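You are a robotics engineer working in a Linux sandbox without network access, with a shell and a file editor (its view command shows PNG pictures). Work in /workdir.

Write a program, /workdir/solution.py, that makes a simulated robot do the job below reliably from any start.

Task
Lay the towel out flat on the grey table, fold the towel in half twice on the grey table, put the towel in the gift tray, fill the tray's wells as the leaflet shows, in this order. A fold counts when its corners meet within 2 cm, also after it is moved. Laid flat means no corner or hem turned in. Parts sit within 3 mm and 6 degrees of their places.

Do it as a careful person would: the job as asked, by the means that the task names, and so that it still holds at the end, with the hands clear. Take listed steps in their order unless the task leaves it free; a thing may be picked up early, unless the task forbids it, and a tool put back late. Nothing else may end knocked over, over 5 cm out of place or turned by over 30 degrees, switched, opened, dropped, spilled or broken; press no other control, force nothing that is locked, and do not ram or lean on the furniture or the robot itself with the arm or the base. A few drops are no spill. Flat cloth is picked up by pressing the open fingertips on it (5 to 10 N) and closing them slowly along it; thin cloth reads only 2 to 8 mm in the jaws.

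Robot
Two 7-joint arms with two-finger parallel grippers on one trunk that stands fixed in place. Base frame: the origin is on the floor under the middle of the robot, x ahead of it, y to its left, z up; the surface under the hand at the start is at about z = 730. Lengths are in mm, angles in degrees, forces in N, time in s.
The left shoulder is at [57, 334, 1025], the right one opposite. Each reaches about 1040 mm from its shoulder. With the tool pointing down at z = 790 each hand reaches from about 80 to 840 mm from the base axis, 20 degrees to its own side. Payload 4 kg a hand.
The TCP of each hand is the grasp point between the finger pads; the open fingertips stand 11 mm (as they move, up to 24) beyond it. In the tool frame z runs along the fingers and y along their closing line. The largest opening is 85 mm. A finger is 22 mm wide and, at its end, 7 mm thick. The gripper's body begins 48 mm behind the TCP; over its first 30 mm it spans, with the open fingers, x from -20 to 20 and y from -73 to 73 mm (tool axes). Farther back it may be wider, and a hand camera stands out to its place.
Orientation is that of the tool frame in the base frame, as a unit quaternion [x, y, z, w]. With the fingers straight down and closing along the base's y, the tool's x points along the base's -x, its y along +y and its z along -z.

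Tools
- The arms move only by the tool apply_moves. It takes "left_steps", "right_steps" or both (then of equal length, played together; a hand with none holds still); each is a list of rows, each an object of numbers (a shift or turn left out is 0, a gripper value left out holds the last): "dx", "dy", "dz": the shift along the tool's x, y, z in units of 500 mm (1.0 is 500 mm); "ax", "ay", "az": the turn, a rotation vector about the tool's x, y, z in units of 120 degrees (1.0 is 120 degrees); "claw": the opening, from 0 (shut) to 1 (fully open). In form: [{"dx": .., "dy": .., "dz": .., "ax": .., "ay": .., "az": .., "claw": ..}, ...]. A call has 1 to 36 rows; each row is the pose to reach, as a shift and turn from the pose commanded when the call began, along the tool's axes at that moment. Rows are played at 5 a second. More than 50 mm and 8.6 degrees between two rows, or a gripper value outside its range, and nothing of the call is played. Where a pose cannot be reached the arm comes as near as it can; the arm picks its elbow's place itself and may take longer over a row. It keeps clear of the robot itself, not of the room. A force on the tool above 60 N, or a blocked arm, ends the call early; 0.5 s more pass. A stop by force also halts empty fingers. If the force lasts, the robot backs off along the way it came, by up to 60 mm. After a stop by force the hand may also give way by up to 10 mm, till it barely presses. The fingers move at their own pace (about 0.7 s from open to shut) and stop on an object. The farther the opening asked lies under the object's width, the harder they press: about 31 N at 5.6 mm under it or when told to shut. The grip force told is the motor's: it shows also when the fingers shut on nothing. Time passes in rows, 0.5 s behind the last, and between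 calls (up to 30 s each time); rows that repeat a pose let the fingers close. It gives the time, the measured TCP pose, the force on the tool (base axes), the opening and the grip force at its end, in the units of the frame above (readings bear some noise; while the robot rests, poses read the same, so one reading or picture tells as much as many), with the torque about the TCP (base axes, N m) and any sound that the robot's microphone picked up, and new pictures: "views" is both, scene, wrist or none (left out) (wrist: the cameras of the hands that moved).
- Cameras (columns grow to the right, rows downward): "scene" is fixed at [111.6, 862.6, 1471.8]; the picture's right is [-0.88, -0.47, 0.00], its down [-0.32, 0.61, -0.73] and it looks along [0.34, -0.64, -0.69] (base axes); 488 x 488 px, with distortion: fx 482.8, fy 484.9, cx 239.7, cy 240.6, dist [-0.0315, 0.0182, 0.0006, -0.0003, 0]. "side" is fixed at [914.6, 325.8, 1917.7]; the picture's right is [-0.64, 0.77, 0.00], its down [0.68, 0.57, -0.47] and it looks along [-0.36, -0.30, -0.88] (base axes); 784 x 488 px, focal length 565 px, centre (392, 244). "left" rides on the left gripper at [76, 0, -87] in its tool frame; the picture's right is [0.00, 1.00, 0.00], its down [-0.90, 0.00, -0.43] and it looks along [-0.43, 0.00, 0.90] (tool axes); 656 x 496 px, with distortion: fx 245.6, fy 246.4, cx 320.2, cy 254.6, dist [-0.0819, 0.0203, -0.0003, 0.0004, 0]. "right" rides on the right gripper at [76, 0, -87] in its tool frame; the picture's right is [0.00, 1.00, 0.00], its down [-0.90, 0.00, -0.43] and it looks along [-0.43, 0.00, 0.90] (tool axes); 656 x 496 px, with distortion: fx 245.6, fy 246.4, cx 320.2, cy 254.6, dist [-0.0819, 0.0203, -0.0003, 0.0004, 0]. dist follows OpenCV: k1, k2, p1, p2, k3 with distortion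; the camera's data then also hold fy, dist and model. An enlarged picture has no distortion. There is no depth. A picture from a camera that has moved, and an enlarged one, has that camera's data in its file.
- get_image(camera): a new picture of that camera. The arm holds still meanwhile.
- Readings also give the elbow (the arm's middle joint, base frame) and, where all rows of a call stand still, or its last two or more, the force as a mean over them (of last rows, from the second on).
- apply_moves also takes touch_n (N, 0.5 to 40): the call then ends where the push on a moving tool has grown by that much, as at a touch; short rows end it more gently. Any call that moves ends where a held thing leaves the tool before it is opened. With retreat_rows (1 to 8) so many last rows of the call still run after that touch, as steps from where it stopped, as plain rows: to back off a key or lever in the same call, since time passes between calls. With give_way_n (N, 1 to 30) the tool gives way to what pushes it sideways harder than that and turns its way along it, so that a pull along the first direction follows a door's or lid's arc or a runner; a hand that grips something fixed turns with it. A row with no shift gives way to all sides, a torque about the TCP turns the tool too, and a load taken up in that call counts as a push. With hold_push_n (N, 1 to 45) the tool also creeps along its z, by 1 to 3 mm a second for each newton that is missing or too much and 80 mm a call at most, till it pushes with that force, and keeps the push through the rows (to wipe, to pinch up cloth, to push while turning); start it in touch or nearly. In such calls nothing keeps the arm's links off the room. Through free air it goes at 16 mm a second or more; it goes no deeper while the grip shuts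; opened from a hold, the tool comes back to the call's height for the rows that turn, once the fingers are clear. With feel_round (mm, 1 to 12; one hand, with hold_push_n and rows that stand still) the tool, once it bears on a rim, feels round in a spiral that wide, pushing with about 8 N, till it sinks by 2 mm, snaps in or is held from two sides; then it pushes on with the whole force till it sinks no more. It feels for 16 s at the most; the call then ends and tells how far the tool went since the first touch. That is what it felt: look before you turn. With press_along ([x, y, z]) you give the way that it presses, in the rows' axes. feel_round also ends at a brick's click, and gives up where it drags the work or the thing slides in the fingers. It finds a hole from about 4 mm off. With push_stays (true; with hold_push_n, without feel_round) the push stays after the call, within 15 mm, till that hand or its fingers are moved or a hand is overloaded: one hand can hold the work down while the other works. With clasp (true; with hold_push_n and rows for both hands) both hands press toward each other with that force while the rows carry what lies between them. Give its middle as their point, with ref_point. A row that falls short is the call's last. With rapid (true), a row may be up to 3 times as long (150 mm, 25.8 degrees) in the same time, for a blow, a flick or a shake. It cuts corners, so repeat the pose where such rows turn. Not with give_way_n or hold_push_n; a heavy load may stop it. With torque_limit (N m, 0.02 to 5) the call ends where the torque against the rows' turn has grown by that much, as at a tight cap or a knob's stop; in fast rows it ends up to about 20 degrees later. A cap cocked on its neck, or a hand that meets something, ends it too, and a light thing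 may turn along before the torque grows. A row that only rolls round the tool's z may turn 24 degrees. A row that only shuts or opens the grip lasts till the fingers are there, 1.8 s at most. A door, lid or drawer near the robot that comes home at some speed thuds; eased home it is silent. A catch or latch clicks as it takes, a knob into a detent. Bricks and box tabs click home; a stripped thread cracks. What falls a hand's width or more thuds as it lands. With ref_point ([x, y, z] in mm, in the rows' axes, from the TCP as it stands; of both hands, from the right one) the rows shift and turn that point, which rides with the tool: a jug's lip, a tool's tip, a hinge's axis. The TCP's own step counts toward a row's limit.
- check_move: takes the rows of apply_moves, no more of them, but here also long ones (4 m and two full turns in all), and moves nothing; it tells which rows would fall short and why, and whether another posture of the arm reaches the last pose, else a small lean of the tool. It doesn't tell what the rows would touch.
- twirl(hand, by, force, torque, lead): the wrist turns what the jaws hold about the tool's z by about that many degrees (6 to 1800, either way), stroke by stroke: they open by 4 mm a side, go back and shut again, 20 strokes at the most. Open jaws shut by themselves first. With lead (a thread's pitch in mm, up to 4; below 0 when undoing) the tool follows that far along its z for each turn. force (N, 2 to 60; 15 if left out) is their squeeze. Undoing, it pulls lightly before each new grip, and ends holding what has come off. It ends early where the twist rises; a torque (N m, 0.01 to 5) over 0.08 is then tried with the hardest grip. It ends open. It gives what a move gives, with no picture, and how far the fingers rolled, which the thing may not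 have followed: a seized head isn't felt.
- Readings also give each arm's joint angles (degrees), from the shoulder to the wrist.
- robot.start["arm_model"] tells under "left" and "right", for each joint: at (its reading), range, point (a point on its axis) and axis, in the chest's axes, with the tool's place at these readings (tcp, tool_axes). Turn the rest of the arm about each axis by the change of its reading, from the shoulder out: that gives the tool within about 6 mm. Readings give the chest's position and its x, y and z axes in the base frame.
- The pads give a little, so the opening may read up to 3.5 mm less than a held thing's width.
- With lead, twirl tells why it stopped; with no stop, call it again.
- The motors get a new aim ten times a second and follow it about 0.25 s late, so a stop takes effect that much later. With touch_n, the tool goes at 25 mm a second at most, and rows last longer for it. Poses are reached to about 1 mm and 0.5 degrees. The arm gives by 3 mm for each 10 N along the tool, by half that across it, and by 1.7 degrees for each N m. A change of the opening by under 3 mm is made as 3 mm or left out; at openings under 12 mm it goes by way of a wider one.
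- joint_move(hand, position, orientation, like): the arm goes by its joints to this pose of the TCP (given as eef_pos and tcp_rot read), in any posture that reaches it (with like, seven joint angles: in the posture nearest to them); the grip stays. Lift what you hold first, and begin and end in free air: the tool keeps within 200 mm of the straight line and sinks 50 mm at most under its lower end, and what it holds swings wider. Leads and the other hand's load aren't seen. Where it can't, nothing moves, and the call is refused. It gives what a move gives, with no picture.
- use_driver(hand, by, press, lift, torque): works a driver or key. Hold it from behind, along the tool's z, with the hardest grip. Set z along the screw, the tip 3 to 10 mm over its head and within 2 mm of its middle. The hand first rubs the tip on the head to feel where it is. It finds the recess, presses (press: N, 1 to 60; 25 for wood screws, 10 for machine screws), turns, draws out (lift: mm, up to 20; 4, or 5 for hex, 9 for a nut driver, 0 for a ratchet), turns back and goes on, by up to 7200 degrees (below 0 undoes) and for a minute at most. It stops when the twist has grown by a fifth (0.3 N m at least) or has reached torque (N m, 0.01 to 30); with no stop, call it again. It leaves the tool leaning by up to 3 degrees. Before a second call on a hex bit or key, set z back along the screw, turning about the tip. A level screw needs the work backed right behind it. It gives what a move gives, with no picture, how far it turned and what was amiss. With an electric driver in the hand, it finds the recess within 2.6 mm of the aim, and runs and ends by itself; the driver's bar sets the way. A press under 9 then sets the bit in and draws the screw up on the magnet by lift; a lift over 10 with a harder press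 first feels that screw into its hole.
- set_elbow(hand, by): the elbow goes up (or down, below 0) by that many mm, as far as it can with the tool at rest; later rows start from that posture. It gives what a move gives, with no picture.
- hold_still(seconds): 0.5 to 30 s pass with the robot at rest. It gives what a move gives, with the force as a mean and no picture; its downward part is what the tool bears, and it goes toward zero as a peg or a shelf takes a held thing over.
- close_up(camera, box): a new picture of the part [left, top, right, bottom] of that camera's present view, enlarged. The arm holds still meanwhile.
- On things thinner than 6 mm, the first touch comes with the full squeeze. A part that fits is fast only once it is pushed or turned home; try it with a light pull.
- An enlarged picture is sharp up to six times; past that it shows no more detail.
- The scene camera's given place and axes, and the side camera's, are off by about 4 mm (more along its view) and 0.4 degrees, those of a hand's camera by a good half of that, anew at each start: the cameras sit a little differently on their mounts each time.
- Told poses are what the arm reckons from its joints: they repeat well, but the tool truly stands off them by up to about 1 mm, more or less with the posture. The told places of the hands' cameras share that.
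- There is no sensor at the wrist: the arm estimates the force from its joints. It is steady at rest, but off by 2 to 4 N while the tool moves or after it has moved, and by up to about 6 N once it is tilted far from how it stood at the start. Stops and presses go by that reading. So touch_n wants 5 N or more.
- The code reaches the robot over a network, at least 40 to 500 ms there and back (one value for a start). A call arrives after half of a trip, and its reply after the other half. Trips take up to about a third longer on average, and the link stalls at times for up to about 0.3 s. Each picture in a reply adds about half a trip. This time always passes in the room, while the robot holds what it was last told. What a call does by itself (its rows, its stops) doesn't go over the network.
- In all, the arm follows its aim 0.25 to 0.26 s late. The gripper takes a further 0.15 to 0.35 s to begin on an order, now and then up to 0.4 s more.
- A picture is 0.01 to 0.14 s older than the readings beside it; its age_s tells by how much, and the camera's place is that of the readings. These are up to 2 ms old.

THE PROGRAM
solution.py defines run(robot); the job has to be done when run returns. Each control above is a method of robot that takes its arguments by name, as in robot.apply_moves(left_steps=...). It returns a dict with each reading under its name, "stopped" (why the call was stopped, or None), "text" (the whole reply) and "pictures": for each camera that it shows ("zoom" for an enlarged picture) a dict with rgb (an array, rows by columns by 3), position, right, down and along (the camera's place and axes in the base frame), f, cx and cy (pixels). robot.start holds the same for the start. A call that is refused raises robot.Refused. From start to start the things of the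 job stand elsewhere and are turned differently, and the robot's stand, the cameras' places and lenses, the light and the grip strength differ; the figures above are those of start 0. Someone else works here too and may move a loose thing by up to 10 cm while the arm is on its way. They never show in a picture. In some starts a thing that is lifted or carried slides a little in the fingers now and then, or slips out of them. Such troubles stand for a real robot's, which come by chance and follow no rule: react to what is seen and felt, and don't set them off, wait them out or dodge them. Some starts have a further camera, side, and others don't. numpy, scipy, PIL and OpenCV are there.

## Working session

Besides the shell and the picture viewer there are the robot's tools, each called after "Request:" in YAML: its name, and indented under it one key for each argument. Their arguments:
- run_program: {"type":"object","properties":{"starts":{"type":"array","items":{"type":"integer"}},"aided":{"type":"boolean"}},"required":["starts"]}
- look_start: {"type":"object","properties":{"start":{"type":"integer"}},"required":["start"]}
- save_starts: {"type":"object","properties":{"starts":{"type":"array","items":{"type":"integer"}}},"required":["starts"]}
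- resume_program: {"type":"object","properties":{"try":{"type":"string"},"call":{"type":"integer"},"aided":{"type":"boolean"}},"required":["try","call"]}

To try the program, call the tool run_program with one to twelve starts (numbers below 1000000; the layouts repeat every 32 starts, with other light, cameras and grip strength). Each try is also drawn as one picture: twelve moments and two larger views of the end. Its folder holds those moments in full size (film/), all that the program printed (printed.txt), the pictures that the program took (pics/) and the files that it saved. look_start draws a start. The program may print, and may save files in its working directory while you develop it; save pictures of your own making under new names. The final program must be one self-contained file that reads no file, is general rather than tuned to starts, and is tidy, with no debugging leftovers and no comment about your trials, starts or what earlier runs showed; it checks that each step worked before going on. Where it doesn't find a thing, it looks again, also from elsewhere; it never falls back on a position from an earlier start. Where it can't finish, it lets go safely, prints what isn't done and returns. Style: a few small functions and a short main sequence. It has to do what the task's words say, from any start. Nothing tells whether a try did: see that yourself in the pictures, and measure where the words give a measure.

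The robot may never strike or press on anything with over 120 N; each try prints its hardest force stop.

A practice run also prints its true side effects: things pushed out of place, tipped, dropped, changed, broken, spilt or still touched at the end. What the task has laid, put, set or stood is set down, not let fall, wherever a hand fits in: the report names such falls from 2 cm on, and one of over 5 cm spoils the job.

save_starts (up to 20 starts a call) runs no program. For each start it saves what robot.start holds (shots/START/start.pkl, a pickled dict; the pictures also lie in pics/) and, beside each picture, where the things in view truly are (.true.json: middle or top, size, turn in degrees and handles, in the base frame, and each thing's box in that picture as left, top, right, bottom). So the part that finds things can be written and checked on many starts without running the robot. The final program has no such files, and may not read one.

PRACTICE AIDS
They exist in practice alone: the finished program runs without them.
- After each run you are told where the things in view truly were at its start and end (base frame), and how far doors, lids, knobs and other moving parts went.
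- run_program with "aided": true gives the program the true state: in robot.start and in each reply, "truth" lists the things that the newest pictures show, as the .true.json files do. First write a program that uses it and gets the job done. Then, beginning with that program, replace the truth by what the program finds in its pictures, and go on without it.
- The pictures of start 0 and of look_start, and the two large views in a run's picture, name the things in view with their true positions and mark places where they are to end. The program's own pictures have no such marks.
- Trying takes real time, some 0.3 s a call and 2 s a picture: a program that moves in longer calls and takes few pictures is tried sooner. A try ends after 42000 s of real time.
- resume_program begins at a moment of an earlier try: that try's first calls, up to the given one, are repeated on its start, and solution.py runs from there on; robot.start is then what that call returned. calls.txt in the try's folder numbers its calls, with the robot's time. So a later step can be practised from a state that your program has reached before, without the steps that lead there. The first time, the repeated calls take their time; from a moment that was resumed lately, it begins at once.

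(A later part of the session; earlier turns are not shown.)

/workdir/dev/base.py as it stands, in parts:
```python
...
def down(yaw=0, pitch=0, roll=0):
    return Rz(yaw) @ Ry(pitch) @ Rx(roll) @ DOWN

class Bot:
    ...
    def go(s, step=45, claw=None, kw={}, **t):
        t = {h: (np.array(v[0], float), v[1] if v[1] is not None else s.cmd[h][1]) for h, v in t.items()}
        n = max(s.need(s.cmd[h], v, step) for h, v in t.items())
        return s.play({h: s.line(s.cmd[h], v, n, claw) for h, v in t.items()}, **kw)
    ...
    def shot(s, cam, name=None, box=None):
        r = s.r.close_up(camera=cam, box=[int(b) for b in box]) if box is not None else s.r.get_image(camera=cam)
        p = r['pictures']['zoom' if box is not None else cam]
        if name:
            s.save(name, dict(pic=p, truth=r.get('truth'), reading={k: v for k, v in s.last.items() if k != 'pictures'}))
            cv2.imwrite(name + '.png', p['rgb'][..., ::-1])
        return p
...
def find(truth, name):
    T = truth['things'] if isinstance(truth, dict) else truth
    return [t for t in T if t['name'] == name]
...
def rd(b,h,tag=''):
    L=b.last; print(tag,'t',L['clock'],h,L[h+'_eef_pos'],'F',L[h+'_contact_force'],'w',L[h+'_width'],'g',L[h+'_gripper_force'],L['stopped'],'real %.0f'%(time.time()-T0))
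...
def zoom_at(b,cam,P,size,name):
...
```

View /workdir/dev/m.png

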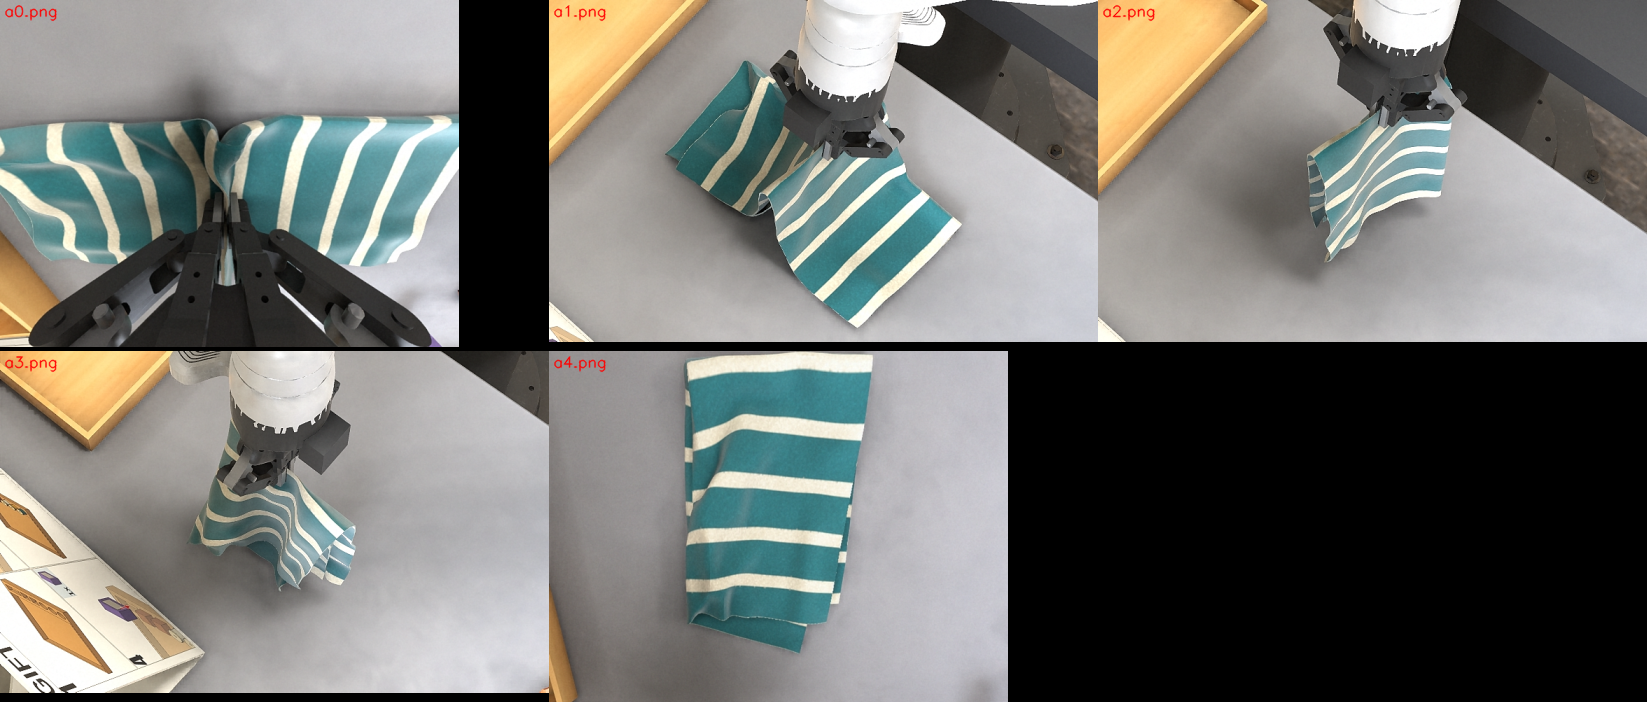

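```bash
cd /workdir; cat > dev/e5.py <<'E'
def run(robot):
    b = Bot(robot)
    T=robot.start['truth']
    tab=np.array(find(T,'grey table')[0]['top'])
    b.go(left=([430,280,1150],down(0,0)),right=([430,-280,1150],down(0,0))); rd(b,'left'); rd(b,'right')
    b.shot('left','sl'); b.shot('right','sr')
    c=np.array(find(T,'towel')[0]['centre']); h='left' if c[1]>0 else 'right'; o='left' if h=='right' else 'right'
    b.go(**{h:([c[0]+40,c[1],980],down(0)),o:([400,400 if o=='left' else -400,1100],down(0))}); rd(b,h)
    zoom_at(b,h,[c[0],c[1],730],420,'tw')
    w=tab+[-140,-444,30]
    b.go(left=([min(tab[0]-80,560),min(tab[1]+340,600),1020],down(30)),right=([w[0]+30,max(w[1],-650),950],down(-30))); rd(b,'left'); rd(b,'right')
    b.shot('left','parts'); b.shot('right','wells')
E
cat dev/base.py dev/e5.py > solution.py
```

```text
(no output)
```

Request:
run_program:
  starts: [1,2,3,6,8,11,12,13,15,17,23,27]
  aided: true

```text
start 1: the program ran to its end; ended at 10 s after 8 calls; force stops 0; side effects: none; picture: runs/016_start1/film.png
truly, at the start (base frame, mm): towel middle [557.0, -58.0, 751.0], its own corners [[573.0, 53.0, 731.0], [525.0, -92.0, 731.0], [456.0, -161.0, 741.0], [654.0, -21.0, 731.0]], 20% lying open; grey table top [615.0, -45.0, 730.0], turned -90.0 degrees; gift tray top [475.0, -349.0, 735.0], turned -90.0 degrees; cedar block middle [347.0, 434.0, 752.0], turned 171.0 degrees; cedar block middle [622.0, 221.0, 752.0], turned 43.0 degrees; soap bar middle [709.0, 178.0, 752.0], turned -76.0 degrees; teal mending spool middle [532.0, 305.0, 753.0], turned -134.0 degrees; yellow mending spool middle [347.0, 288.0, 753.0], turned -57.0 degrees; cream mending spool middle [633.0, 308.0, 753.0], turned 132.0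 degrees; gift tray middle [475.0, -375.0, 745.0], turned -90.0 degrees; gift tray leaflet middle [774.0, -142.0, 863.0], turned -79.0 degrees
truly, at the end (base frame, mm): towel middle [557.0, -58.0, 751.0], its own corners [[573.0, 53.0, 731.0], [525.0, -92.0, 731.0], [456.0, -161.0, 741.0], [654.0, -21.0, 731.0]], 20% lying open; grey table top [615.0, -45.0, 730.0], turned -90.0 degrees; gift tray top [475.0, -349.0, 735.0], turned -90.0 degrees; cedar block middle [347.0, 434.0, 752.0], turned 171.0 degrees; cedar block middle [622.0, 221.0, 752.0], turned 43.0 degrees; soap bar middle [709.0, 178.0, 752.0], turned -76.0 degrees; teal mending spool middle [532.0, 305.0, 753.0], turned -134.0 degrees; yellow mending spool middle [347.0, 288.0, 753.0], turned -57.0 degrees; cream mending spool middle [633.0, 308.0, 753.0], turned 132.0 degrees; gift tray middle [475.0, -375.0, 745.0], turned -90.0 degrees; stretcher middle [530.0, -632.0, 747.0], turned 0.0 degrees; loom beam middle [524.0, -690.0, 743.0], turned -90.0 degrees; hand wheel middle [350.0, -660.0, 761.0], turned 90.0 degrees; cross rail middle [530.0, -748.0, 736.0], turned 0.0 degrees; thumb nut middle [350.0, -730.0, 736.0], turned -90.0 degrees; keeper strip middle [530.0, -800.0, 735.0], turned -90.0 degrees
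 t 1.4 left [429.5, 280.1, 1149.8] F [-0.5, 0.0, -0.1] w 85.3 g 0.1 None real 1
 t 1.4 right [429.2, -280.2, 1150.7] F [-0.3, -0.4, -0.6] w 85.3 g 0.1 None real 1
 t 5.2 right [596.6, -58.7, 980.7] F [0.4, -0.7, 0.8] w 85.3 g 0.2 None real 5
 t 9.1 left [535.0, 294.3, 1020.0] F [-0.3, 0.1, 1.8] w 85.3 g 0.2 None real 8
 t 9.1 right [506.7, -488.3, 950.3] F [-1.3, 0.0, 0.8] w 85.3 g 0.1 None real 8

start 2: the program ran to its end; ended at 8 s after 8 calls; force stops 0; side effects: none; picture: runs/016_start2/film.png
truly, at the start (base frame, mm): towel middle [548.0, 311.0, 758.0], its own corners [[507.0, 412.0, 740.0], [512.0, 295.0, 731.0], [506.0, 214.0, 732.0], [636.0, 366.0, 735.0]], 18% lying open; grey table top [665.0, 205.0, 730.0], turned -90.0 degrees; gift tray top [525.0, -99.0, 735.0], turned -90.0 degrees; cedar block middle [736.0, 401.0, 752.0], turned -174.0 degrees; cedar block middle [609.0, 543.0, 752.0], turned 125.0 degrees; soap bar middle [431.0, 669.0, 752.0], turned -126.0 degrees; teal mending spool middle [667.0, 510.0, 753.0], turned 28.0 degrees; yellow mending spool middle [651.0, 598.0, 753.0], turned 160.0 degrees; cream mending spool middle [449.0, 567.0, 753.0], turned 78.0 degrees; gift tray middle [525.0, -125.0, 745.0], turned -90.0 degrees
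truly, at the end (base frame, mm): towel middle [548.0, 311.0, 758.0], its own corners [[507.0, 412.0, 740.0], [512.0, 295.0, 731.0], [506.0, 214.0, 732.0], [636.0, 366.0, 735.0]], 18% lying open; grey table top [665.0, 205.0, 730.0], turned -90.0 degrees; gift tray top [525.0, -99.0, 735.0], turned -90.0 degrees; cedar block middle [736.0, 401.0, 752.0], turned -174.0 degrees; cedar block middle [609.0, 543.0, 752.0], turned 125.0 degrees; soap bar middle [431.0, 669.0, 752.0], turned -126.0 degrees; teal mending spool middle [667.0, 510.0, 753.0], turned 28.0 degrees; yellow mending spool middle [651.0, 598.0, 753.0], turned 160.0 degrees; cream mending spool middle [449.0, 567.0, 753.0], turned 78.0 degrees; gift tray middle [525.0, -125.0, 745.0], turned -90.0 degrees; stretcher middle [580.0, -382.0, 747.0], turned 0.0 degrees; loom beam middle [574.0, -440.0, 743.0], turned -90.0 degrees; hand wheel middle [400.0, -410.0, 761.0], turned 90.0 degrees; cross rail middle [580.0, -498.0, 736.0], turned 0.0 degrees; thumb nut middle [400.0, -480.0, 736.0], turned -90.0 degrees; keeper strip middle [580.0, -550.0, 735.0], turned -90.0 degrees
 t 2.9 left [430.1, 280.0, 1150.3] F [0.3, 0.7, 0.8] w 85.3 g 0.0 None real 2
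 t 2.9 right [430.4, -278.6, 1149.8] F [0.4, 0.2, 0.5] w 85.3 g 0.1 None real 2
 t 5.4 left [587.9, 311.8, 979.9] F [-1.4, 1.7, 0.4] w 85.3 g 0.1 None real 5
 t 8.2 left [561.0, 544.3, 1020.5] F [-0.8, 1.3, 1.4] w 85.3 g 0.1 None real 7
 t 8.2 right [555.6, -239.4, 950.6] F [0.9, 0.1, 0.1] w 85.3 g 0.1 None real 7

start 3: the program ran to its end; ended at 10 s after 8 calls; force stops 0; side effects: none; picture: runs/016_start3/film.png
truly, at the start (base frame, mm): towel middle [675.0, 51.0, 756.0], its own corners [[648.0, 166.0, 736.0], [631.0, 41.0, 731.0], [614.0, -52.0, 731.0], [761.0, 128.0, 733.0]], 22% lying open; grey table top [715.0, 55.0, 730.0], turned -90.0 degrees; gift tray top [575.0, -249.0, 735.0], turned -90.0 degrees; cedar block middle [554.0, 425.0, 752.0], turned 3.0 degrees; cedar block middle [487.0, 315.0, 752.0], turned 121.0 degrees; soap bar middle [626.0, 477.0, 752.0], turned -93.0 degrees; teal mending spool middle [434.0, 370.0, 753.0], turned 70.0 degrees; yellow mending spool middle [624.0, 384.0, 753.0], turned -119.0 degrees; cream mending spool middle [789.0, 290.0, 753.0], turned 73.0 degrees; gift tray middle [575.0, -275.0, 745.0], turned -90.0 degrees; gift tray leaflet middle [894.0, -218.0, 863.0], turned -80.0 degrees
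truly, at the end (base frame, mm): towel middle [675.0, 51.0, 756.0], its own corners [[648.0, 166.0, 736.0], [631.0, 41.0, 731.0], [614.0, -52.0, 731.0], [761.0, 128.0, 733.0]], 22% lying open; grey table top [715.0, 55.0, 730.0], turned -90.0 degrees; gift tray top [575.0, -249.0, 735.0], turned -90.0 degrees; cedar block middle [554.0, 425.0, 752.0], turned 3.0 degrees; cedar block middle [487.0, 315.0, 752.0], turned 121.0 degrees; soap bar middle [626.0, 477.0, 752.0], turned -93.0 degrees; teal mending spool middle [434.0, 370.0, 753.0], turned 70.0 degrees; yellow mending spool middle [624.0, 384.0, 753.0], turned -119.0 degrees; cream mending spool middle [789.0, 290.0, 753.0], turned 73.0 degrees; gift tray middle [575.0, -275.0, 745.0], turned -90.0 degrees; stretcher middle [630.0, -532.0, 747.0], turned 0.0 degrees; loom beam middle [624.0, -590.0, 743.0], turned -90.0 degrees; hand wheel middle [450.0, -560.0, 761.0], turned 90.0 degrees; cross rail middle [630.0, -648.0, 736.0], turned 0.0 degrees; gift tray leaflet middle [894.0, -218.0, 863.0], turned -80.0 degrees; thumb nut middle [450.0, -630.0, 736.0], turned -90.0 degrees
 t 1.8 left [429.3, 280.2, 1150.5] F [-0.9, -2.4, -0.5] w 85.2 g 0.1 None real 1
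 t 1.8 right [429.4, -279.7, 1150.5] F [0.6, 0.9, 1.1] w 85.2 g 0.1 None real 1
 t 5.7 left [689.8, 70.4, 994.1] F [-1.5, -0.9, -0.1] w 85.2 g 0.1 None real 4
 t 9.7 left [560.6, 394.8, 1018.5] F [-0.4, 0.0, 0.3] w 85.2 g 0.1 None real 7
 t 9.7 right [605.0, -388.6, 949.4] F [1.7, -0.3, 0.3] w 85.2 g 0.1 None real 7

start 6: the program ran to its end; ended at 11 s after 8 calls; force stops 0; side effects: none; picture: runs/016_start6/film.png
truly, at the start (base frame, mm): towel middle [497.0, -68.0, 756.0], its own corners [[511.0, 44.0, 731.0], [452.0, -47.0, 731.0], [393.0, -111.0, 743.0], [596.0, -40.0, 731.0]], 21% lying open; grey table top [565.0, -45.0, 730.0], turned -90.0 degrees; gift tray top [425.0, -349.0, 735.0], turned -90.0 degrees; cedar block middle [326.0, 319.0, 752.0], turned -8.0 degrees; cedar block middle [380.0, 304.0, 752.0], turned 8.0 degrees; soap bar middle [298.0, 372.0, 752.0], turned 112.0 degrees; teal mending spool middle [658.0, 248.0, 753.0], turned 84.0 degrees; yellow mending spool middle [512.0, 356.0, 753.0], turned -8.0 degrees; cream mending spool middle [717.0, 111.0, 753.0], turned 107.0 degrees; gift tray leaflet middle [734.0, -264.0, 863.0], turned -79.0 degrees; gift tray middle [425.0, -375.0, 745.0], turned -90.0 degrees
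truly, at the end (base frame, mm): towel middle [497.0, -68.0, 756.0], its own corners [[511.0, 44.0, 731.0], [452.0, -47.0, 731.0], [393.0, -111.0, 743.0], [596.0, -40.0, 731.0]], 21% lying open; grey table top [565.0, -45.0, 730.0], turned -90.0 degrees; gift tray top [425.0, -349.0, 735.0], turned -90.0 degrees; cedar block middle [326.0, 319.0, 752.0], turned -8.0 degrees; cedar block middle [380.0, 304.0, 752.0], turned 8.0 degrees; soap bar middle [298.0, 372.0, 752.0], turned 112.0 degrees; teal mending spool middle [658.0, 248.0, 753.0], turned 84.0 degrees; yellow mending spool middle [512.0, 356.0, 753.0], turned -8.0 degrees; cream mending spool middle [717.0, 111.0, 753.0], turned 107.0 degrees; gift tray middle [425.0, -375.0, 745.0], turned -90.0 degrees; stretcher middle [480.0, -632.0, 747.0], turned 0.0 degrees; loom beam middle [474.0, -690.0, 743.0], turned -90.0 degrees; hand wheel middle [300.0, -660.0, 761.0], turned 90.0 degrees; cross rail middle [480.0, -748.0, 736.0], turned 0.0 degrees; thumb nut middle [300.0, -730.0, 736.0], turned -90.0 degrees; gift tray leaflet middle [734.0, -264.0, 863.0], turned -79.0 degrees
 t 1.6 left [429.9, 280.1, 1150.1] F [-0.5, -0.9, -0.2] w 85.1 g 0.2 None real 1
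 t 1.6 right [429.8, -280.4, 1149.7] F [1.1, -1.4, 0.3] w 85.1 g 0.1 None real 1
 t 5.4 right [537.1, -66.9, 979.2] F [0.4, -0.9, -1.1] w 85.1 g 0.1 None real 5
 t 9.1 left [485.5, 294.8, 1019.5] F [-1.9, -2.3, -1.7] w 85.1 g 0.1 None real 7
 t 9.1 right [454.9, -489.1, 949.9] F [1.3, -0.8, 1.3] w 85.1 g 0.1 None real 7

start 8: the program ran to its end; ended at 14 s after 8 calls; force stops 0; side effects: none; picture: runs/016_start8/film.png
truly, at the start (base frame, mm): towel middle [512.0, -74.0, 753.0], its own corners [[466.0, 21.0, 731.0], [477.0, -107.0, 731.0], [470.0, -168.0, 731.0], [554.0, -23.0, 731.0]], 20% lying open; grey table top [565.0, -95.0, 730.0], turned -90.0 degrees; gift tray top [425.0, -399.0, 735.0], turned -90.0 degrees; cedar block middle [286.0, 85.0, 752.0], turned -86.0 degrees; cedar block middle [644.0, 177.0, 752.0], turned 35.0 degrees; soap bar middle [619.0, 256.0, 752.0], turned 178.0 degrees; teal mending spool middle [498.0, 391.0, 753.0], turned -44.0 degrees; yellow mending spool middle [390.0, 300.0, 753.0], turned -80.0 degrees; cream mending spool middle [566.0, 161.0, 753.0], turned 22.0 degrees; gift tray leaflet middle [739.0, -194.0, 863.0], turned -82.0 degrees; gift tray middle [425.0, -425.0, 745.0], turned -90.0 degrees
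truly, at the end (base frame, mm): towel middle [512.0, -74.0, 753.0], its own corners [[466.0, 21.0, 731.0], [477.0, -107.0, 731.0], [470.0, -168.0, 731.0], [554.0, -23.0, 731.0]], 20% lying open; grey table top [565.0, -95.0, 730.0], turned -90.0 degrees; gift tray top [425.0, -399.0, 735.0], turned -90.0 degrees; cedar block middle [286.0, 85.0, 752.0], turned -86.0 degrees; cedar block middle [644.0, 177.0, 752.0], turned 35.0 degrees; soap bar middle [619.0, 256.0, 752.0], turned 178.0 degrees; teal mending spool middle [498.0, 391.0, 753.0], turned -44.0 degrees; yellow mending spool middle [390.0, 300.0, 753.0], turned -80.0 degrees; cream mending spool middle [566.0, 161.0, 753.0], turned 22.0 degrees; gift tray middle [425.0, -425.0, 745.0], turned -90.0 degrees; stretcher middle [480.0, -682.0, 747.0], turned 0.0 degrees; loom beam middle [474.0, -740.0, 743.0], turned -90.0 degrees; hand wheel middle [300.0, -710.0, 761.0], turned 90.0 degrees; cross rail middle [480.0, -798.0, 736.0], turned 0.0 degrees; thumb nut middle [300.0, -780.0, 736.0], turned -90.0 degrees; keeper strip middle [480.0, -850.0, 735.0], turned -90.0 degrees
 t 1.6 left [429.8, 279.9, 1150.2] F [0.2, 1.7, -0.7] w 85.1 g 0.1 None real 1
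 t 1.6 right [430.4, -279.9, 1150.2] F [-1.4, 0.4, -0.9] w 85.1 g 0.1 None real 1
 t 6.8 right [552.4, -75.2, 981.1] F [-0.2, -0.8, -1.4] w 85.1 g 0.0 None real 5
 t 11.7 left [485.1, 244.4, 1019.9] F [-0.7, 2.0, -1.0] w 85.1 g 0.0 None real 8
 t 11.7 right [455.5, -538.9, 949.5] F [-1.6, 0.3, 0.0] w 85.1 g 0.0 None real 8

start 11: the program ran to its end; ended at 10 s after 8 calls; force stops 0; side effects: none; picture: runs/016_start11/film.png
truly, at the start (base frame, mm): towel middle [471.0, 316.0, 756.0], its own corners [[419.0, 425.0, 735.0], [435.0, 302.0, 731.0], [428.0, 191.0, 733.0], [506.0, 394.0, 736.0]], 20% lying open; grey table top [565.0, 305.0, 730.0], turned -90.0 degrees; gift tray top [425.0, 1.0, 735.0], turned -90.0 degrees; cedar block middle [458.0, 727.0, 752.0], turned -41.0 degrees; cedar block middle [310.0, 525.0, 752.0], turned -30.0 degrees; soap bar middle [491.0, 544.0, 752.0], turned -54.0 degrees; teal mending spool middle [300.0, 594.0, 753.0], turned 26.0 degrees; yellow mending spool middle [681.0, 698.0, 753.0], turned -70.0 degrees; cream mending spool middle [394.0, 652.0, 753.0], turned 168.0 degrees; gift tray middle [425.0, -25.0, 745.0], turned -90.0 degrees; gift tray leaflet middle [707.0, 217.0, 863.0], turned -86.0 degrees
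truly, at the end (base frame, mm): towel middle [471.0, 316.0, 756.0], its own corners [[419.0, 425.0, 735.0], [435.0, 302.0, 731.0], [428.0, 191.0, 733.0], [506.0, 394.0, 736.0]], 20% lying open; grey table top [565.0, 305.0, 730.0], turned -90.0 degrees; gift tray top [425.0, 1.0, 735.0], turned -90.0 degrees; cedar block middle [458.0, 727.0, 752.0], turned -41.0 degrees; cedar block middle [310.0, 525.0, 752.0], turned -30.0 degrees; soap bar middle [491.0, 544.0, 752.0], turned -54.0 degrees; teal mending spool middle [300.0, 594.0, 753.0], turned 26.0 degrees; yellow mending spool middle [681.0, 698.0, 753.0], turned -70.0 degrees; cream mending spool middle [394.0, 652.0, 753.0], turned 168.0 degrees; gift tray middle [425.0, -25.0, 745.0], turned -90.0 degrees; stretcher middle [480.0, -282.0, 747.0], turned 0.0 degrees; loom beam middle [474.0, -340.0, 743.0], turned -90.0 degrees; hand wheel middle [300.0, -310.0, 761.0], turned 90.0 degrees; cross rail middle [480.0, -398.0, 736.0], turned 0.0 degrees; thumb nut middle [300.0, -380.0, 736.0], turned -90.0 degrees; keeper strip middle [480.0, -450.0, 735.0], turned -90.0 degrees
 t 2.8 left [429.6, 280.3, 1150.3] F [-0.2, -0.1, -1.1] w 85.3 g 0.2 None real 2
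 t 2.8 right [430.3, -280.5, 1149.6] F [-1.3, 0.5, -1.2] w 85.3 g 0.1 None real 2
 t 6.4 left [511.2, 316.1, 979.6] F [-1.7, -0.9, 0.0] w 85.3 g 0.1 None real 5
 t 9.3 left [484.5, 600.9, 1020.2] F [0.3, 0.0, -0.2] w 85.3 g 0.0 None real 8
 t 9.3 right [455.0, -138.6, 948.9] F [-0.9, -0.2, 2.8] w 85.3 g 0.0 None real 8

start 12: the program ran to its end; ended at 9 s after 8 calls; force stops 0; side effects: none; picture: runs/016_start12/film.png
truly, at the start (base frame, mm): towel middle [399.0, -152.0, 751.0], its own corners [[354.0, -34.0, 731.0], [392.0, -148.0, 733.0], [337.0, -254.0, 736.0], [493.0, -93.0, 731.0]], 23% lying open; grey table top [515.0, -145.0, 730.0], turned -90.0 degrees; gift tray top [375.0, -449.0, 735.0], turned -90.0 degrees; cedar block middle [535.0, 218.0, 752.0], turned -171.0 degrees; cedar block middle [334.0, 240.0, 752.0], turned 19.0 degrees; soap bar middle [699.0, 83.0, 752.0], turned 82.0 degrees; teal mending spool middle [238.0, 108.0, 753.0], turned 129.0 degrees; yellow mending spool middle [597.0, 104.0, 753.0], turned 122.0 degrees; cream mending spool middle [407.0, 266.0, 753.0], turned -132.0 degrees; gift tray middle [375.0, -475.0, 745.0], turned -90.0 degrees; gift tray leaflet middle [684.0, -277.0, 863.0], turned -99.0 degrees
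truly, at the end (base frame, mm): towel middle [399.0, -152.0, 751.0], its own corners [[354.0, -34.0, 731.0], [392.0, -148.0, 733.0], [337.0, -254.0, 736.0], [493.0, -93.0, 731.0]], 23% lying open; grey table top [515.0, -145.0, 730.0], turned -90.0 degrees; gift tray top [375.0, -449.0, 735.0], turned -90.0 degrees; cedar block middle [535.0, 218.0, 752.0], turned -171.0 degrees; cedar block middle [334.0, 240.0, 752.0], turned 19.0 degrees; soap bar middle [699.0, 83.0, 752.0], turned 82.0 degrees; teal mending spool middle [238.0, 108.0, 753.0], turned 129.0 degrees; yellow mending spool middle [597.0, 104.0, 753.0], turned 122.0 degrees; cream mending spool middle [407.0, 266.0, 753.0], turned -132.0 degrees; gift tray middle [375.0, -475.0, 745.0], turned -90.0 degrees; stretcher middle [430.0, -732.0, 747.0], turned 0.0 degrees; loom beam middle [424.0, -790.0, 743.0], turned -90.0 degrees; hand wheel middle [250.0, -760.0, 761.0], turned 90.0 degrees; cross rail middle [430.0, -848.0, 736.0], turned 0.0 degrees; thumb nut middle [250.0, -830.0, 736.0], turned -90.0 degrees; keeper strip middle [430.0, -900.0, 735.0], turned -90.0 degrees
 t 2.7 left [429.7, 280.6, 1150.5] F [-0.2, -0.5, 0.2] w 85.2 g 0.0 None real 2
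 t 2.7 right [430.0, -280.2, 1150.3] F [0.2, -1.2, -4.0] w 85.2 g 0.1 None real 2
 t 4.9 right [438.6, -151.3, 979.8] F [0.6, -1.8, -2.9] w 85.2 g 0.1 None real 4
 t 8.5 left [434.4, 196.7, 1020.6] F [0.9, -2.9, 1.0] w 85.2 g 0.1 None real 6
 t 8.5 right [405.1, -589.2, 949.6] F [-0.2, 1.3, -1.8] w 85.2 g 0.1 None real 6

start 13: the program ran to its end; ended at 10 s after 8 calls; force stops 0; side effects: none; picture: runs/016_start13/film.png
truly, at the start (base frame, mm): towel middle [483.0, 255.0, 751.0], its own corners [[458.0, 400.0, 737.0], [442.0, 258.0, 731.0], [387.0, 206.0, 746.0], [590.0, 279.0, 731.0]], 21% lying open; grey table top [615.0, 255.0, 730.0], turned -90.0 degrees; gift tray top [475.0, -49.0, 735.0], turned -90.0 degrees; cedar block middle [486.0, 574.0, 752.0], turned 124.0 degrees; cedar block middle [622.0, 588.0, 752.0], turned -91.0 degrees; soap bar middle [407.0, 624.0, 752.0], turned -73.0 degrees; teal mending spool middle [609.0, 651.0, 753.0], turned -40.0 degrees; yellow mending spool middle [314.0, 564.0, 753.0], turned 159.0 degrees; cream mending spool middle [543.0, 491.0, 753.0], turned 48.0 degrees; gift tray middle [475.0, -75.0, 745.0], turned -90.0 degrees
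truly, at the end (base frame, mm): towel middle [483.0, 255.0, 751.0], its own corners [[458.0, 400.0, 737.0], [442.0, 258.0, 731.0], [387.0, 206.0, 746.0], [590.0, 279.0, 731.0]], 21% lying open; grey table top [615.0, 255.0, 730.0], turned -90.0 degrees; gift tray top [475.0, -49.0, 735.0], turned -90.0 degrees; cedar block middle [486.0, 574.0, 752.0], turned 124.0 degrees; cedar block middle [622.0, 588.0, 752.0], turned -91.0 degrees; soap bar middle [407.0, 624.0, 752.0], turned -73.0 degrees; teal mending spool middle [609.0, 651.0, 753.0], turned -40.0 degrees; yellow mending spool middle [314.0, 564.0, 753.0], turned 159.0 degrees; cream mending spool middle [543.0, 491.0, 753.0], turned 48.0 degrees; gift tray middle [475.0, -75.0, 745.0], turned -90.0 degrees; stretcher middle [530.0, -332.0, 747.0], turned 0.0 degrees; loom beam middle [524.0, -390.0, 743.0], turned -90.0 degrees; hand wheel middle [350.0, -360.0, 761.0], turned 90.0 degrees; cross rail middle [530.0, -448.0, 736.0], turned 0.0 degrees; thumb nut middle [350.0, -430.0, 736.0], turned -90.0 degrees; keeper strip middle [530.0, -500.0, 735.0], turned -90.0 degrees
 t 2.7 left [429.2, 279.9, 1150.7] F [1.6, 1.4, -0.2] w 85.1 g 0.0 None real 2
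 t 2.7 right [429.4, -280.0, 1150.6] F [0.3, 0.4, -0.3] w 85.1 g 0.0 None real 2
 t 6.0 left [522.9, 254.6, 979.8] F [0.7, -0.2, -0.3] w 85.1 g 0.0 None real 4
 t 9.4 left [535.9, 593.5, 1020.1] F [1.1, 0.5, 0.3] w 85.1 g 0.1 None real 7
 t 9.4 right [505.0, -190.0, 951.0] F [-0.3, 0.9, -0.3] w 85.1 g 0.0 None real 7

start 15: the program ran to its end; ended at 11 s after 8 calls; force stops 0; side effects: none; picture: runs/016_start15/film.png
truly, at the start (base frame, mm): towel middle [509.0, -169.0, 753.0], its own corners [[426.0, -63.0, 731.0], [470.0, -189.0, 731.0], [468.0, -260.0, 739.0], [511.0, -106.0, 732.0]], 20% lying open; grey table top [565.0, -145.0, 730.0], turned -90.0 degrees; gift tray top [425.0, -449.0, 735.0], turned -90.0 degrees; cedar block middle [596.0, 209.0, 752.0], turned 168.0 degrees; cedar block middle [357.0, 260.0, 752.0], turned -132.0 degrees; soap bar middle [635.0, 139.0, 752.0], turned 155.0 degrees; teal mending spool middle [498.0, 160.0, 753.0], turned -165.0 degrees; yellow mending spool middle [446.0, 299.0, 753.0], turned -41.0 degrees; cream mending spool middle [556.0, 112.0, 753.0], turned 116.0 degrees; gift tray leaflet middle [683.0, -301.0, 863.0], turned -90.0 degrees; gift tray middle [425.0, -475.0, 745.0], turned -90.0 degrees
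truly, at the end (base frame, mm): towel middle [509.0, -169.0, 753.0], its own corners [[426.0, -63.0, 731.0], [470.0, -189.0, 731.0], [468.0, -260.0, 739.0], [511.0, -106.0, 732.0]], 20% lying open; grey table top [565.0, -145.0, 730.0], turned -90.0 degrees; gift tray top [425.0, -449.0, 735.0], turned -90.0 degrees; cedar block middle [596.0, 209.0, 752.0], turned 168.0 degrees; cedar block middle [357.0, 260.0, 752.0], turned -132.0 degrees; soap bar middle [635.0, 139.0, 752.0], turned 155.0 degrees; teal mending spool middle [498.0, 160.0, 753.0], turned -165.0 degrees; yellow mending spool middle [446.0, 299.0, 753.0], turned -41.0 degrees; cream mending spool middle [556.0, 112.0, 753.0], turned 116.0 degrees; gift tray middle [425.0, -475.0, 745.0], turned -90.0 degrees; stretcher middle [480.0, -732.0, 747.0], turned 0.0 degrees; loom beam middle [474.0, -790.0, 743.0], turned -90.0 degrees; hand wheel middle [300.0, -760.0, 761.0], turned 90.0 degrees; cross rail middle [480.0, -848.0, 736.0], turned 0.0 degrees; thumb nut middle [300.0, -830.0, 736.0], turned -90.0 degrees; keeper strip middle [480.0, -900.0, 735.0], turned -90.0 degrees
 t 2.4 left [430.9, 279.2, 1149.5] F [-0.4, 0.5, -0.1] w 85.3 g 0.1 None real 1
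 t 2.4 right [430.2, -279.6, 1150.4] F [-1.4, -0.9, 0.5] w 85.3 g 0.0 None real 1
 t 6.1 right [549.0, -170.3, 981.0] F [-0.8, 0.2, 0.1] w 85.3 g 0.1 None real 5
 t 9.9 left [484.1, 195.7, 1019.5] F [0.6, -0.6, 0.9] w 85.3 g 0.1 None real 8
 t 9.9 right [455.9, -588.0, 950.5] F [-0.5, -0.6, 0.4] w 85.3 g 0.1 None real 8

start 17: the program ran to its end; ended at 12 s after 8 calls; force stops 0; side effects: none; picture: runs/016_start17/film.png
truly, at the start (base frame, mm): towel middle [421.0, -228.0, 754.0], its own corners [[349.0, -118.0, 741.0], [432.0, -259.0, 731.0], [356.0, -314.0, 736.0], [504.0, -179.0, 731.0]], 22% lying open; grey table top [565.0, -295.0, 730.0], turned -90.0 degrees; gift tray top [425.0, -599.0, 735.0], turned -90.0 degrees; cedar block middle [419.0, 82.0, 752.0], turned -85.0 degrees; cedar block middle [448.0, -58.0, 752.0], turned -79.0 degrees; soap bar middle [592.0, 45.0, 752.0], turned 70.0 degrees; teal mending spool middle [289.0, 107.0, 753.0], turned -164.0 degrees; yellow mending spool middle [480.0, 19.0, 753.0], turned 154.0 degrees; cream mending spool middle [301.0, -147.0, 753.0], turned -139.0 degrees; gift tray leaflet middle [733.0, -495.0, 863.0], turned -91.0 degrees; gift tray middle [425.0, -625.0, 745.0], turned -90.0 degrees
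truly, at the end (base frame, mm): towel middle [421.0, -228.0, 754.0], its own corners [[349.0, -118.0, 741.0], [432.0, -259.0, 731.0], [356.0, -314.0, 736.0], [504.0, -179.0, 731.0]], 22% lying open; grey table top [565.0, -295.0, 730.0], turned -90.0 degrees; gift tray top [425.0, -599.0, 735.0], turned -90.0 degrees; cedar block middle [419.0, 82.0, 752.0], turned -85.0 degrees; cedar block middle [448.0, -58.0, 752.0], turned -79.0 degrees; soap bar middle [592.0, 45.0, 752.0], turned 70.0 degrees; teal mending spool middle [289.0, 107.0, 753.0], turned -164.0 degrees; yellow mending spool middle [480.0, 19.0, 753.0], turned 154.0 degrees; cream mending spool middle [301.0, -147.0, 753.0], turned -139.0 degrees; gift tray middle [425.0, -625.0, 745.0], turned -90.0 degrees; stretcher middle [480.0, -882.0, 747.0], turned 0.0 degrees; gift tray leaflet middle [733.0, -495.0, 863.0], turned -91.0 degrees; hand wheel middle [300.0, -910.0, 761.0], turned 90.0 degrees; loom beam middle [474.0, -940.0, 743.0], turned -90.0 degrees; cross rail middle [480.0, -998.0, 736.0], turned 0.0 degrees; thumb nut middle [300.0, -980.0, 736.0], turned -90.0 degrees
 t 3.1 left [430.1, 279.9, 1149.8] F [-1.6, -0.6, -0.4] w 85.1 g 0.1 None real 2
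 t 3.1 right [430.4, -280.9, 1149.7] F [-0.5, -1.4, 0.2] w 85.1 g 0.2 None real 2
 t 6.9 right [460.4, -228.6, 980.8] F [-1.6, -0.3, -0.2] w 85.1 g 0.1 None real 5
 t 10.8 left [485.8, 46.0, 1020.7] F [-0.5, 0.1, -0.1] w 85.1 g 0.0 None real 8
 t 10.8 right [456.1, -648.9, 950.3] F [-2.0, -1.4, 1.4] w 85.1 g 0.0 None real 8

start 23: the program ran to its end; ended at 11 s after 8 calls; force stops 0; side effects: none; picture: runs/016_start23/film.png
truly, at the start (base frame, mm): towel middle [392.0, -114.0, 751.0], its own corners [[381.0, -12.0, 731.0], [357.0, -121.0, 731.0], [330.0, -241.0, 735.0], [421.0, -87.0, 731.0]], 20% lying open; grey table top [565.0, -195.0, 730.0], turned -90.0 degrees; gift tray top [425.0, -499.0, 735.0], turned -90.0 degrees; cedar block middle [351.0, 117.0, 752.0], turned 35.0 degrees; cedar block middle [354.0, 203.0, 752.0], turned 96.0 degrees; soap bar middle [464.0, 166.0, 752.0], turned 60.0 degrees; teal mending spool middle [618.0, 206.0, 753.0], turned -159.0 degrees; yellow mending spool middle [697.0, 110.0, 753.0], turned -80.0 degrees; cream mending spool middle [602.0, -36.0, 753.0], turned 102.0 degrees; gift tray leaflet middle [720.0, -466.0, 863.0], turned -87.0 degrees; gift tray middle [425.0, -525.0, 745.0], turned -90.0 degrees
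truly, at the end (base frame, mm): towel middle [392.0, -114.0, 751.0], its own corners [[381.0, -12.0, 731.0], [357.0, -121.0, 731.0], [330.0, -241.0, 735.0], [421.0, -87.0, 731.0]], 20% lying open; grey table top [565.0, -195.0, 730.0], turned -90.0 degrees; gift tray top [425.0, -499.0, 735.0], turned -90.0 degrees; cedar block middle [351.0, 117.0, 752.0], turned 35.0 degrees; cedar block middle [354.0, 203.0, 752.0], turned 96.0 degrees; soap bar middle [464.0, 166.0, 752.0], turned 60.0 degrees; teal mending spool middle [618.0, 206.0, 753.0], turned -159.0 degrees; yellow mending spool middle [697.0, 110.0, 753.0], turned -80.0 degrees; cream mending spool middle [602.0, -36.0, 753.0], turned 102.0 degrees; gift tray middle [425.0, -525.0, 745.0], turned -90.0 degrees; stretcher middle [480.0, -782.0, 747.0], turned 0.0 degrees; loom beam middle [474.0, -840.0, 743.0], turned -90.0 degrees; hand wheel middle [300.0, -810.0, 761.0], turned 90.0 degrees; gift tray leaflet middle [720.0, -466.0, 863.0], turned -87.0 degrees; cross rail middle [480.0, -898.0, 736.0], turned 0.0 degrees; thumb nut middle [300.0, -880.0, 736.0], turned -90.0 degrees
 t 3.0 left [429.9, 279.5, 1149.9] F [0.1, 0.5, -0.7] w 85.1 g 0.1 None real 2
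 t 3.0 right [429.8, -280.5, 1149.9] F [0.4, 1.3, -0.8] w 85.1 g 0.1 None real 2
 t 6.5 right [432.5, -114.5, 980.5] F [1.8, 3.3, -1.3] w 85.1 g 0.1 None real 5
 t 10.6 left [485.2, 145.8, 1020.4] F [0.9, 0.0, 0.6] w 85.1 g 0.0 None real 8
 t 10.6 right [455.7, -638.0, 950.1] F [0.8, 2.6, -2.2] w 85.1 g 0.1 None real 8

start 27: the program ran to its end; ended at 11 s after 8 calls; force stops 0; side effects: none; picture: runs/016_start27/film.png
truly, at the start (base frame, mm): towel middle [527.0, 14.0, 755.0], its own corners [[507.0, 94.0, 731.0], [489.0, 9.0, 731.0], [467.0, -109.0, 737.0], [637.0, 32.0, 731.0]], 20% lying open; grey table top [615.0, -45.0, 730.0], turned -90.0 degrees; gift tray top [475.0, -349.0, 735.0], turned -90.0 degrees; cedar block middle [557.0, 341.0, 752.0], turned 139.0 degrees; cedar block middle [354.0, 295.0, 752.0], turned -163.0 degrees; soap bar middle [421.0, 208.0, 752.0], turned -127.0 degrees; teal mending spool middle [631.0, 242.0, 753.0], turned -95.0 degrees; yellow mending spool middle [417.0, 371.0, 753.0], turned -5.0 degrees; cream mending spool middle [823.0, 243.0, 753.0], turned -25.0 degrees; gift tray middle [475.0, -375.0, 745.0], turned -90.0 degrees; gift tray leaflet middle [813.0, -315.0, 863.0], turned -85.0 degrees
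truly, at the end (base frame, mm): towel middle [527.0, 14.0, 755.0], its own corners [[507.0, 94.0, 731.0], [489.0, 9.0, 731.0], [467.0, -109.0, 737.0], [637.0, 32.0, 731.0]], 20% lying open; grey table top [615.0, -45.0, 730.0], turned -90.0 degrees; gift tray top [475.0, -349.0, 735.0], turned -90.0 degrees; cedar block middle [557.0, 341.0, 752.0], turned 139.0 degrees; cedar block middle [354.0, 295.0, 752.0], turned -163.0 degrees; soap bar middle [421.0, 208.0, 752.0], turned -127.0 degrees; teal mending spool middle [631.0, 242.0, 753.0], turned -95.0 degrees; yellow mending spool middle [417.0, 371.0, 753.0], turned -5.0 degrees; cream mending spool middle [823.0, 243.0, 753.0], turned -25.0 degrees; gift tray middle [475.0, -375.0, 745.0], turned -90.0 degrees; stretcher middle [530.0, -632.0, 747.0], turned 0.0 degrees; loom beam middle [524.0, -690.0, 743.0], turned -90.0 degrees; hand wheel middle [350.0, -660.0, 761.0], turned 90.0 degrees; cross rail middle [530.0, -748.0, 736.0], turned 0.0 degrees; thumb nut middle [350.0, -730.0, 736.0], turned -90.0 degrees; gift tray leaflet middle [813.0, -315.0, 863.0], turned -85.0 degrees
 t 1.5 left [430.0, 279.6, 1150.6] F [2.3, 1.2, 0.4] w 85.1 g 0.1 None real 1
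 t 1.5 right [429.7, -279.7, 1150.5] F [0.3, 0.9, -1.5] w 85.1 g 0.1 None real 1
 t 5.8 left [567.8, 15.2, 980.7] F [4.0, -0.5, 0.5] w 85.1 g 0.0 None real 5
 t 9.4 left [535.5, 294.1, 1019.7] F [2.3, -0.5, 1.5] w 85.1 g 0.0 None real 8
 t 9.4 right [504.8, -489.2, 950.8] F [0.1, -0.8, 0.2] w 85.1 g 0.1 None real 8
```

```bash
cd /workdir; for d in runs/016*; do echo $d $(tail -1 $d/printed.txt) $(stat -c %y $d/sl.png | cut -c12-19); done
```

```text
runs/016_start1 t 9.1 right [506.7, -488.3, 950.3] F [-1.3, 0.0, 0.8] w 85.3 g 0.1 None real 8 19:25:04
runs/016_start11 t 9.3 right [455.0, -138.6, 948.9] F [-0.9, -0.2, 2.8] w 85.3 g 0.0 None real 8 19:24:51
runs/016_start12 t 8.5 right [405.1, -589.2, 949.6] F [-0.2, 1.3, -1.8] w 85.2 g 0.1 None real 6 19:25:07
runs/016_start13 t 9.4 right [505.0, -190.0, 951.0] F [-0.3, 0.9, -0.3] w 85.1 g 0.0 None real 7 19:25:06
runs/016_start15 t 9.9 right [455.9, -588.0, 950.5] F [-0.5, -0.6, 0.4] w 85.3 g 0.1 None real 8 19:25:06
runs/016_start17 t 10.8 right [456.1, -648.9, 950.3] F [-2.0, -1.4, 1.4] w 85.1 g 0.0 None real 8 19:24:50
runs/016_start2 t 8.2 right [555.6, -239.4, 950.6] F [0.9, 0.1, 0.1] w 85.3 g 0.1 None real 7 19:24:50
runs/016_start23 t 10.6 right [455.7, -638.0, 950.1] F [0.8, 2.6, -2.2] w 85.1 g 0.1 None real 8 19:24:51
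runs/016_start27 t 9.4 right [504.8, -489.2, 950.8] F [0.1, -0.8, 0.2] w 85.1 g 0.1 None real 8 19:25:05
runs/016_start3 t 9.7 right [605.0, -388.6, 949.4] F [1.7, -0.3, 0.3] w 85.2 g 0.1 None real 7 19:25:07
runs/016_start6 t 9.1 right [454.9, -489.1, 949.9] F [1.3, -0.8, 1.3] w 85.1 g 0.1 None real 7 19:24:48
runs/016_start8 t 11.7 right [455.5, -538.9, 949.5] F [-1.6, 0.3, 0.0] w 85.1 g 0.0 None real 8 19:24:49
```

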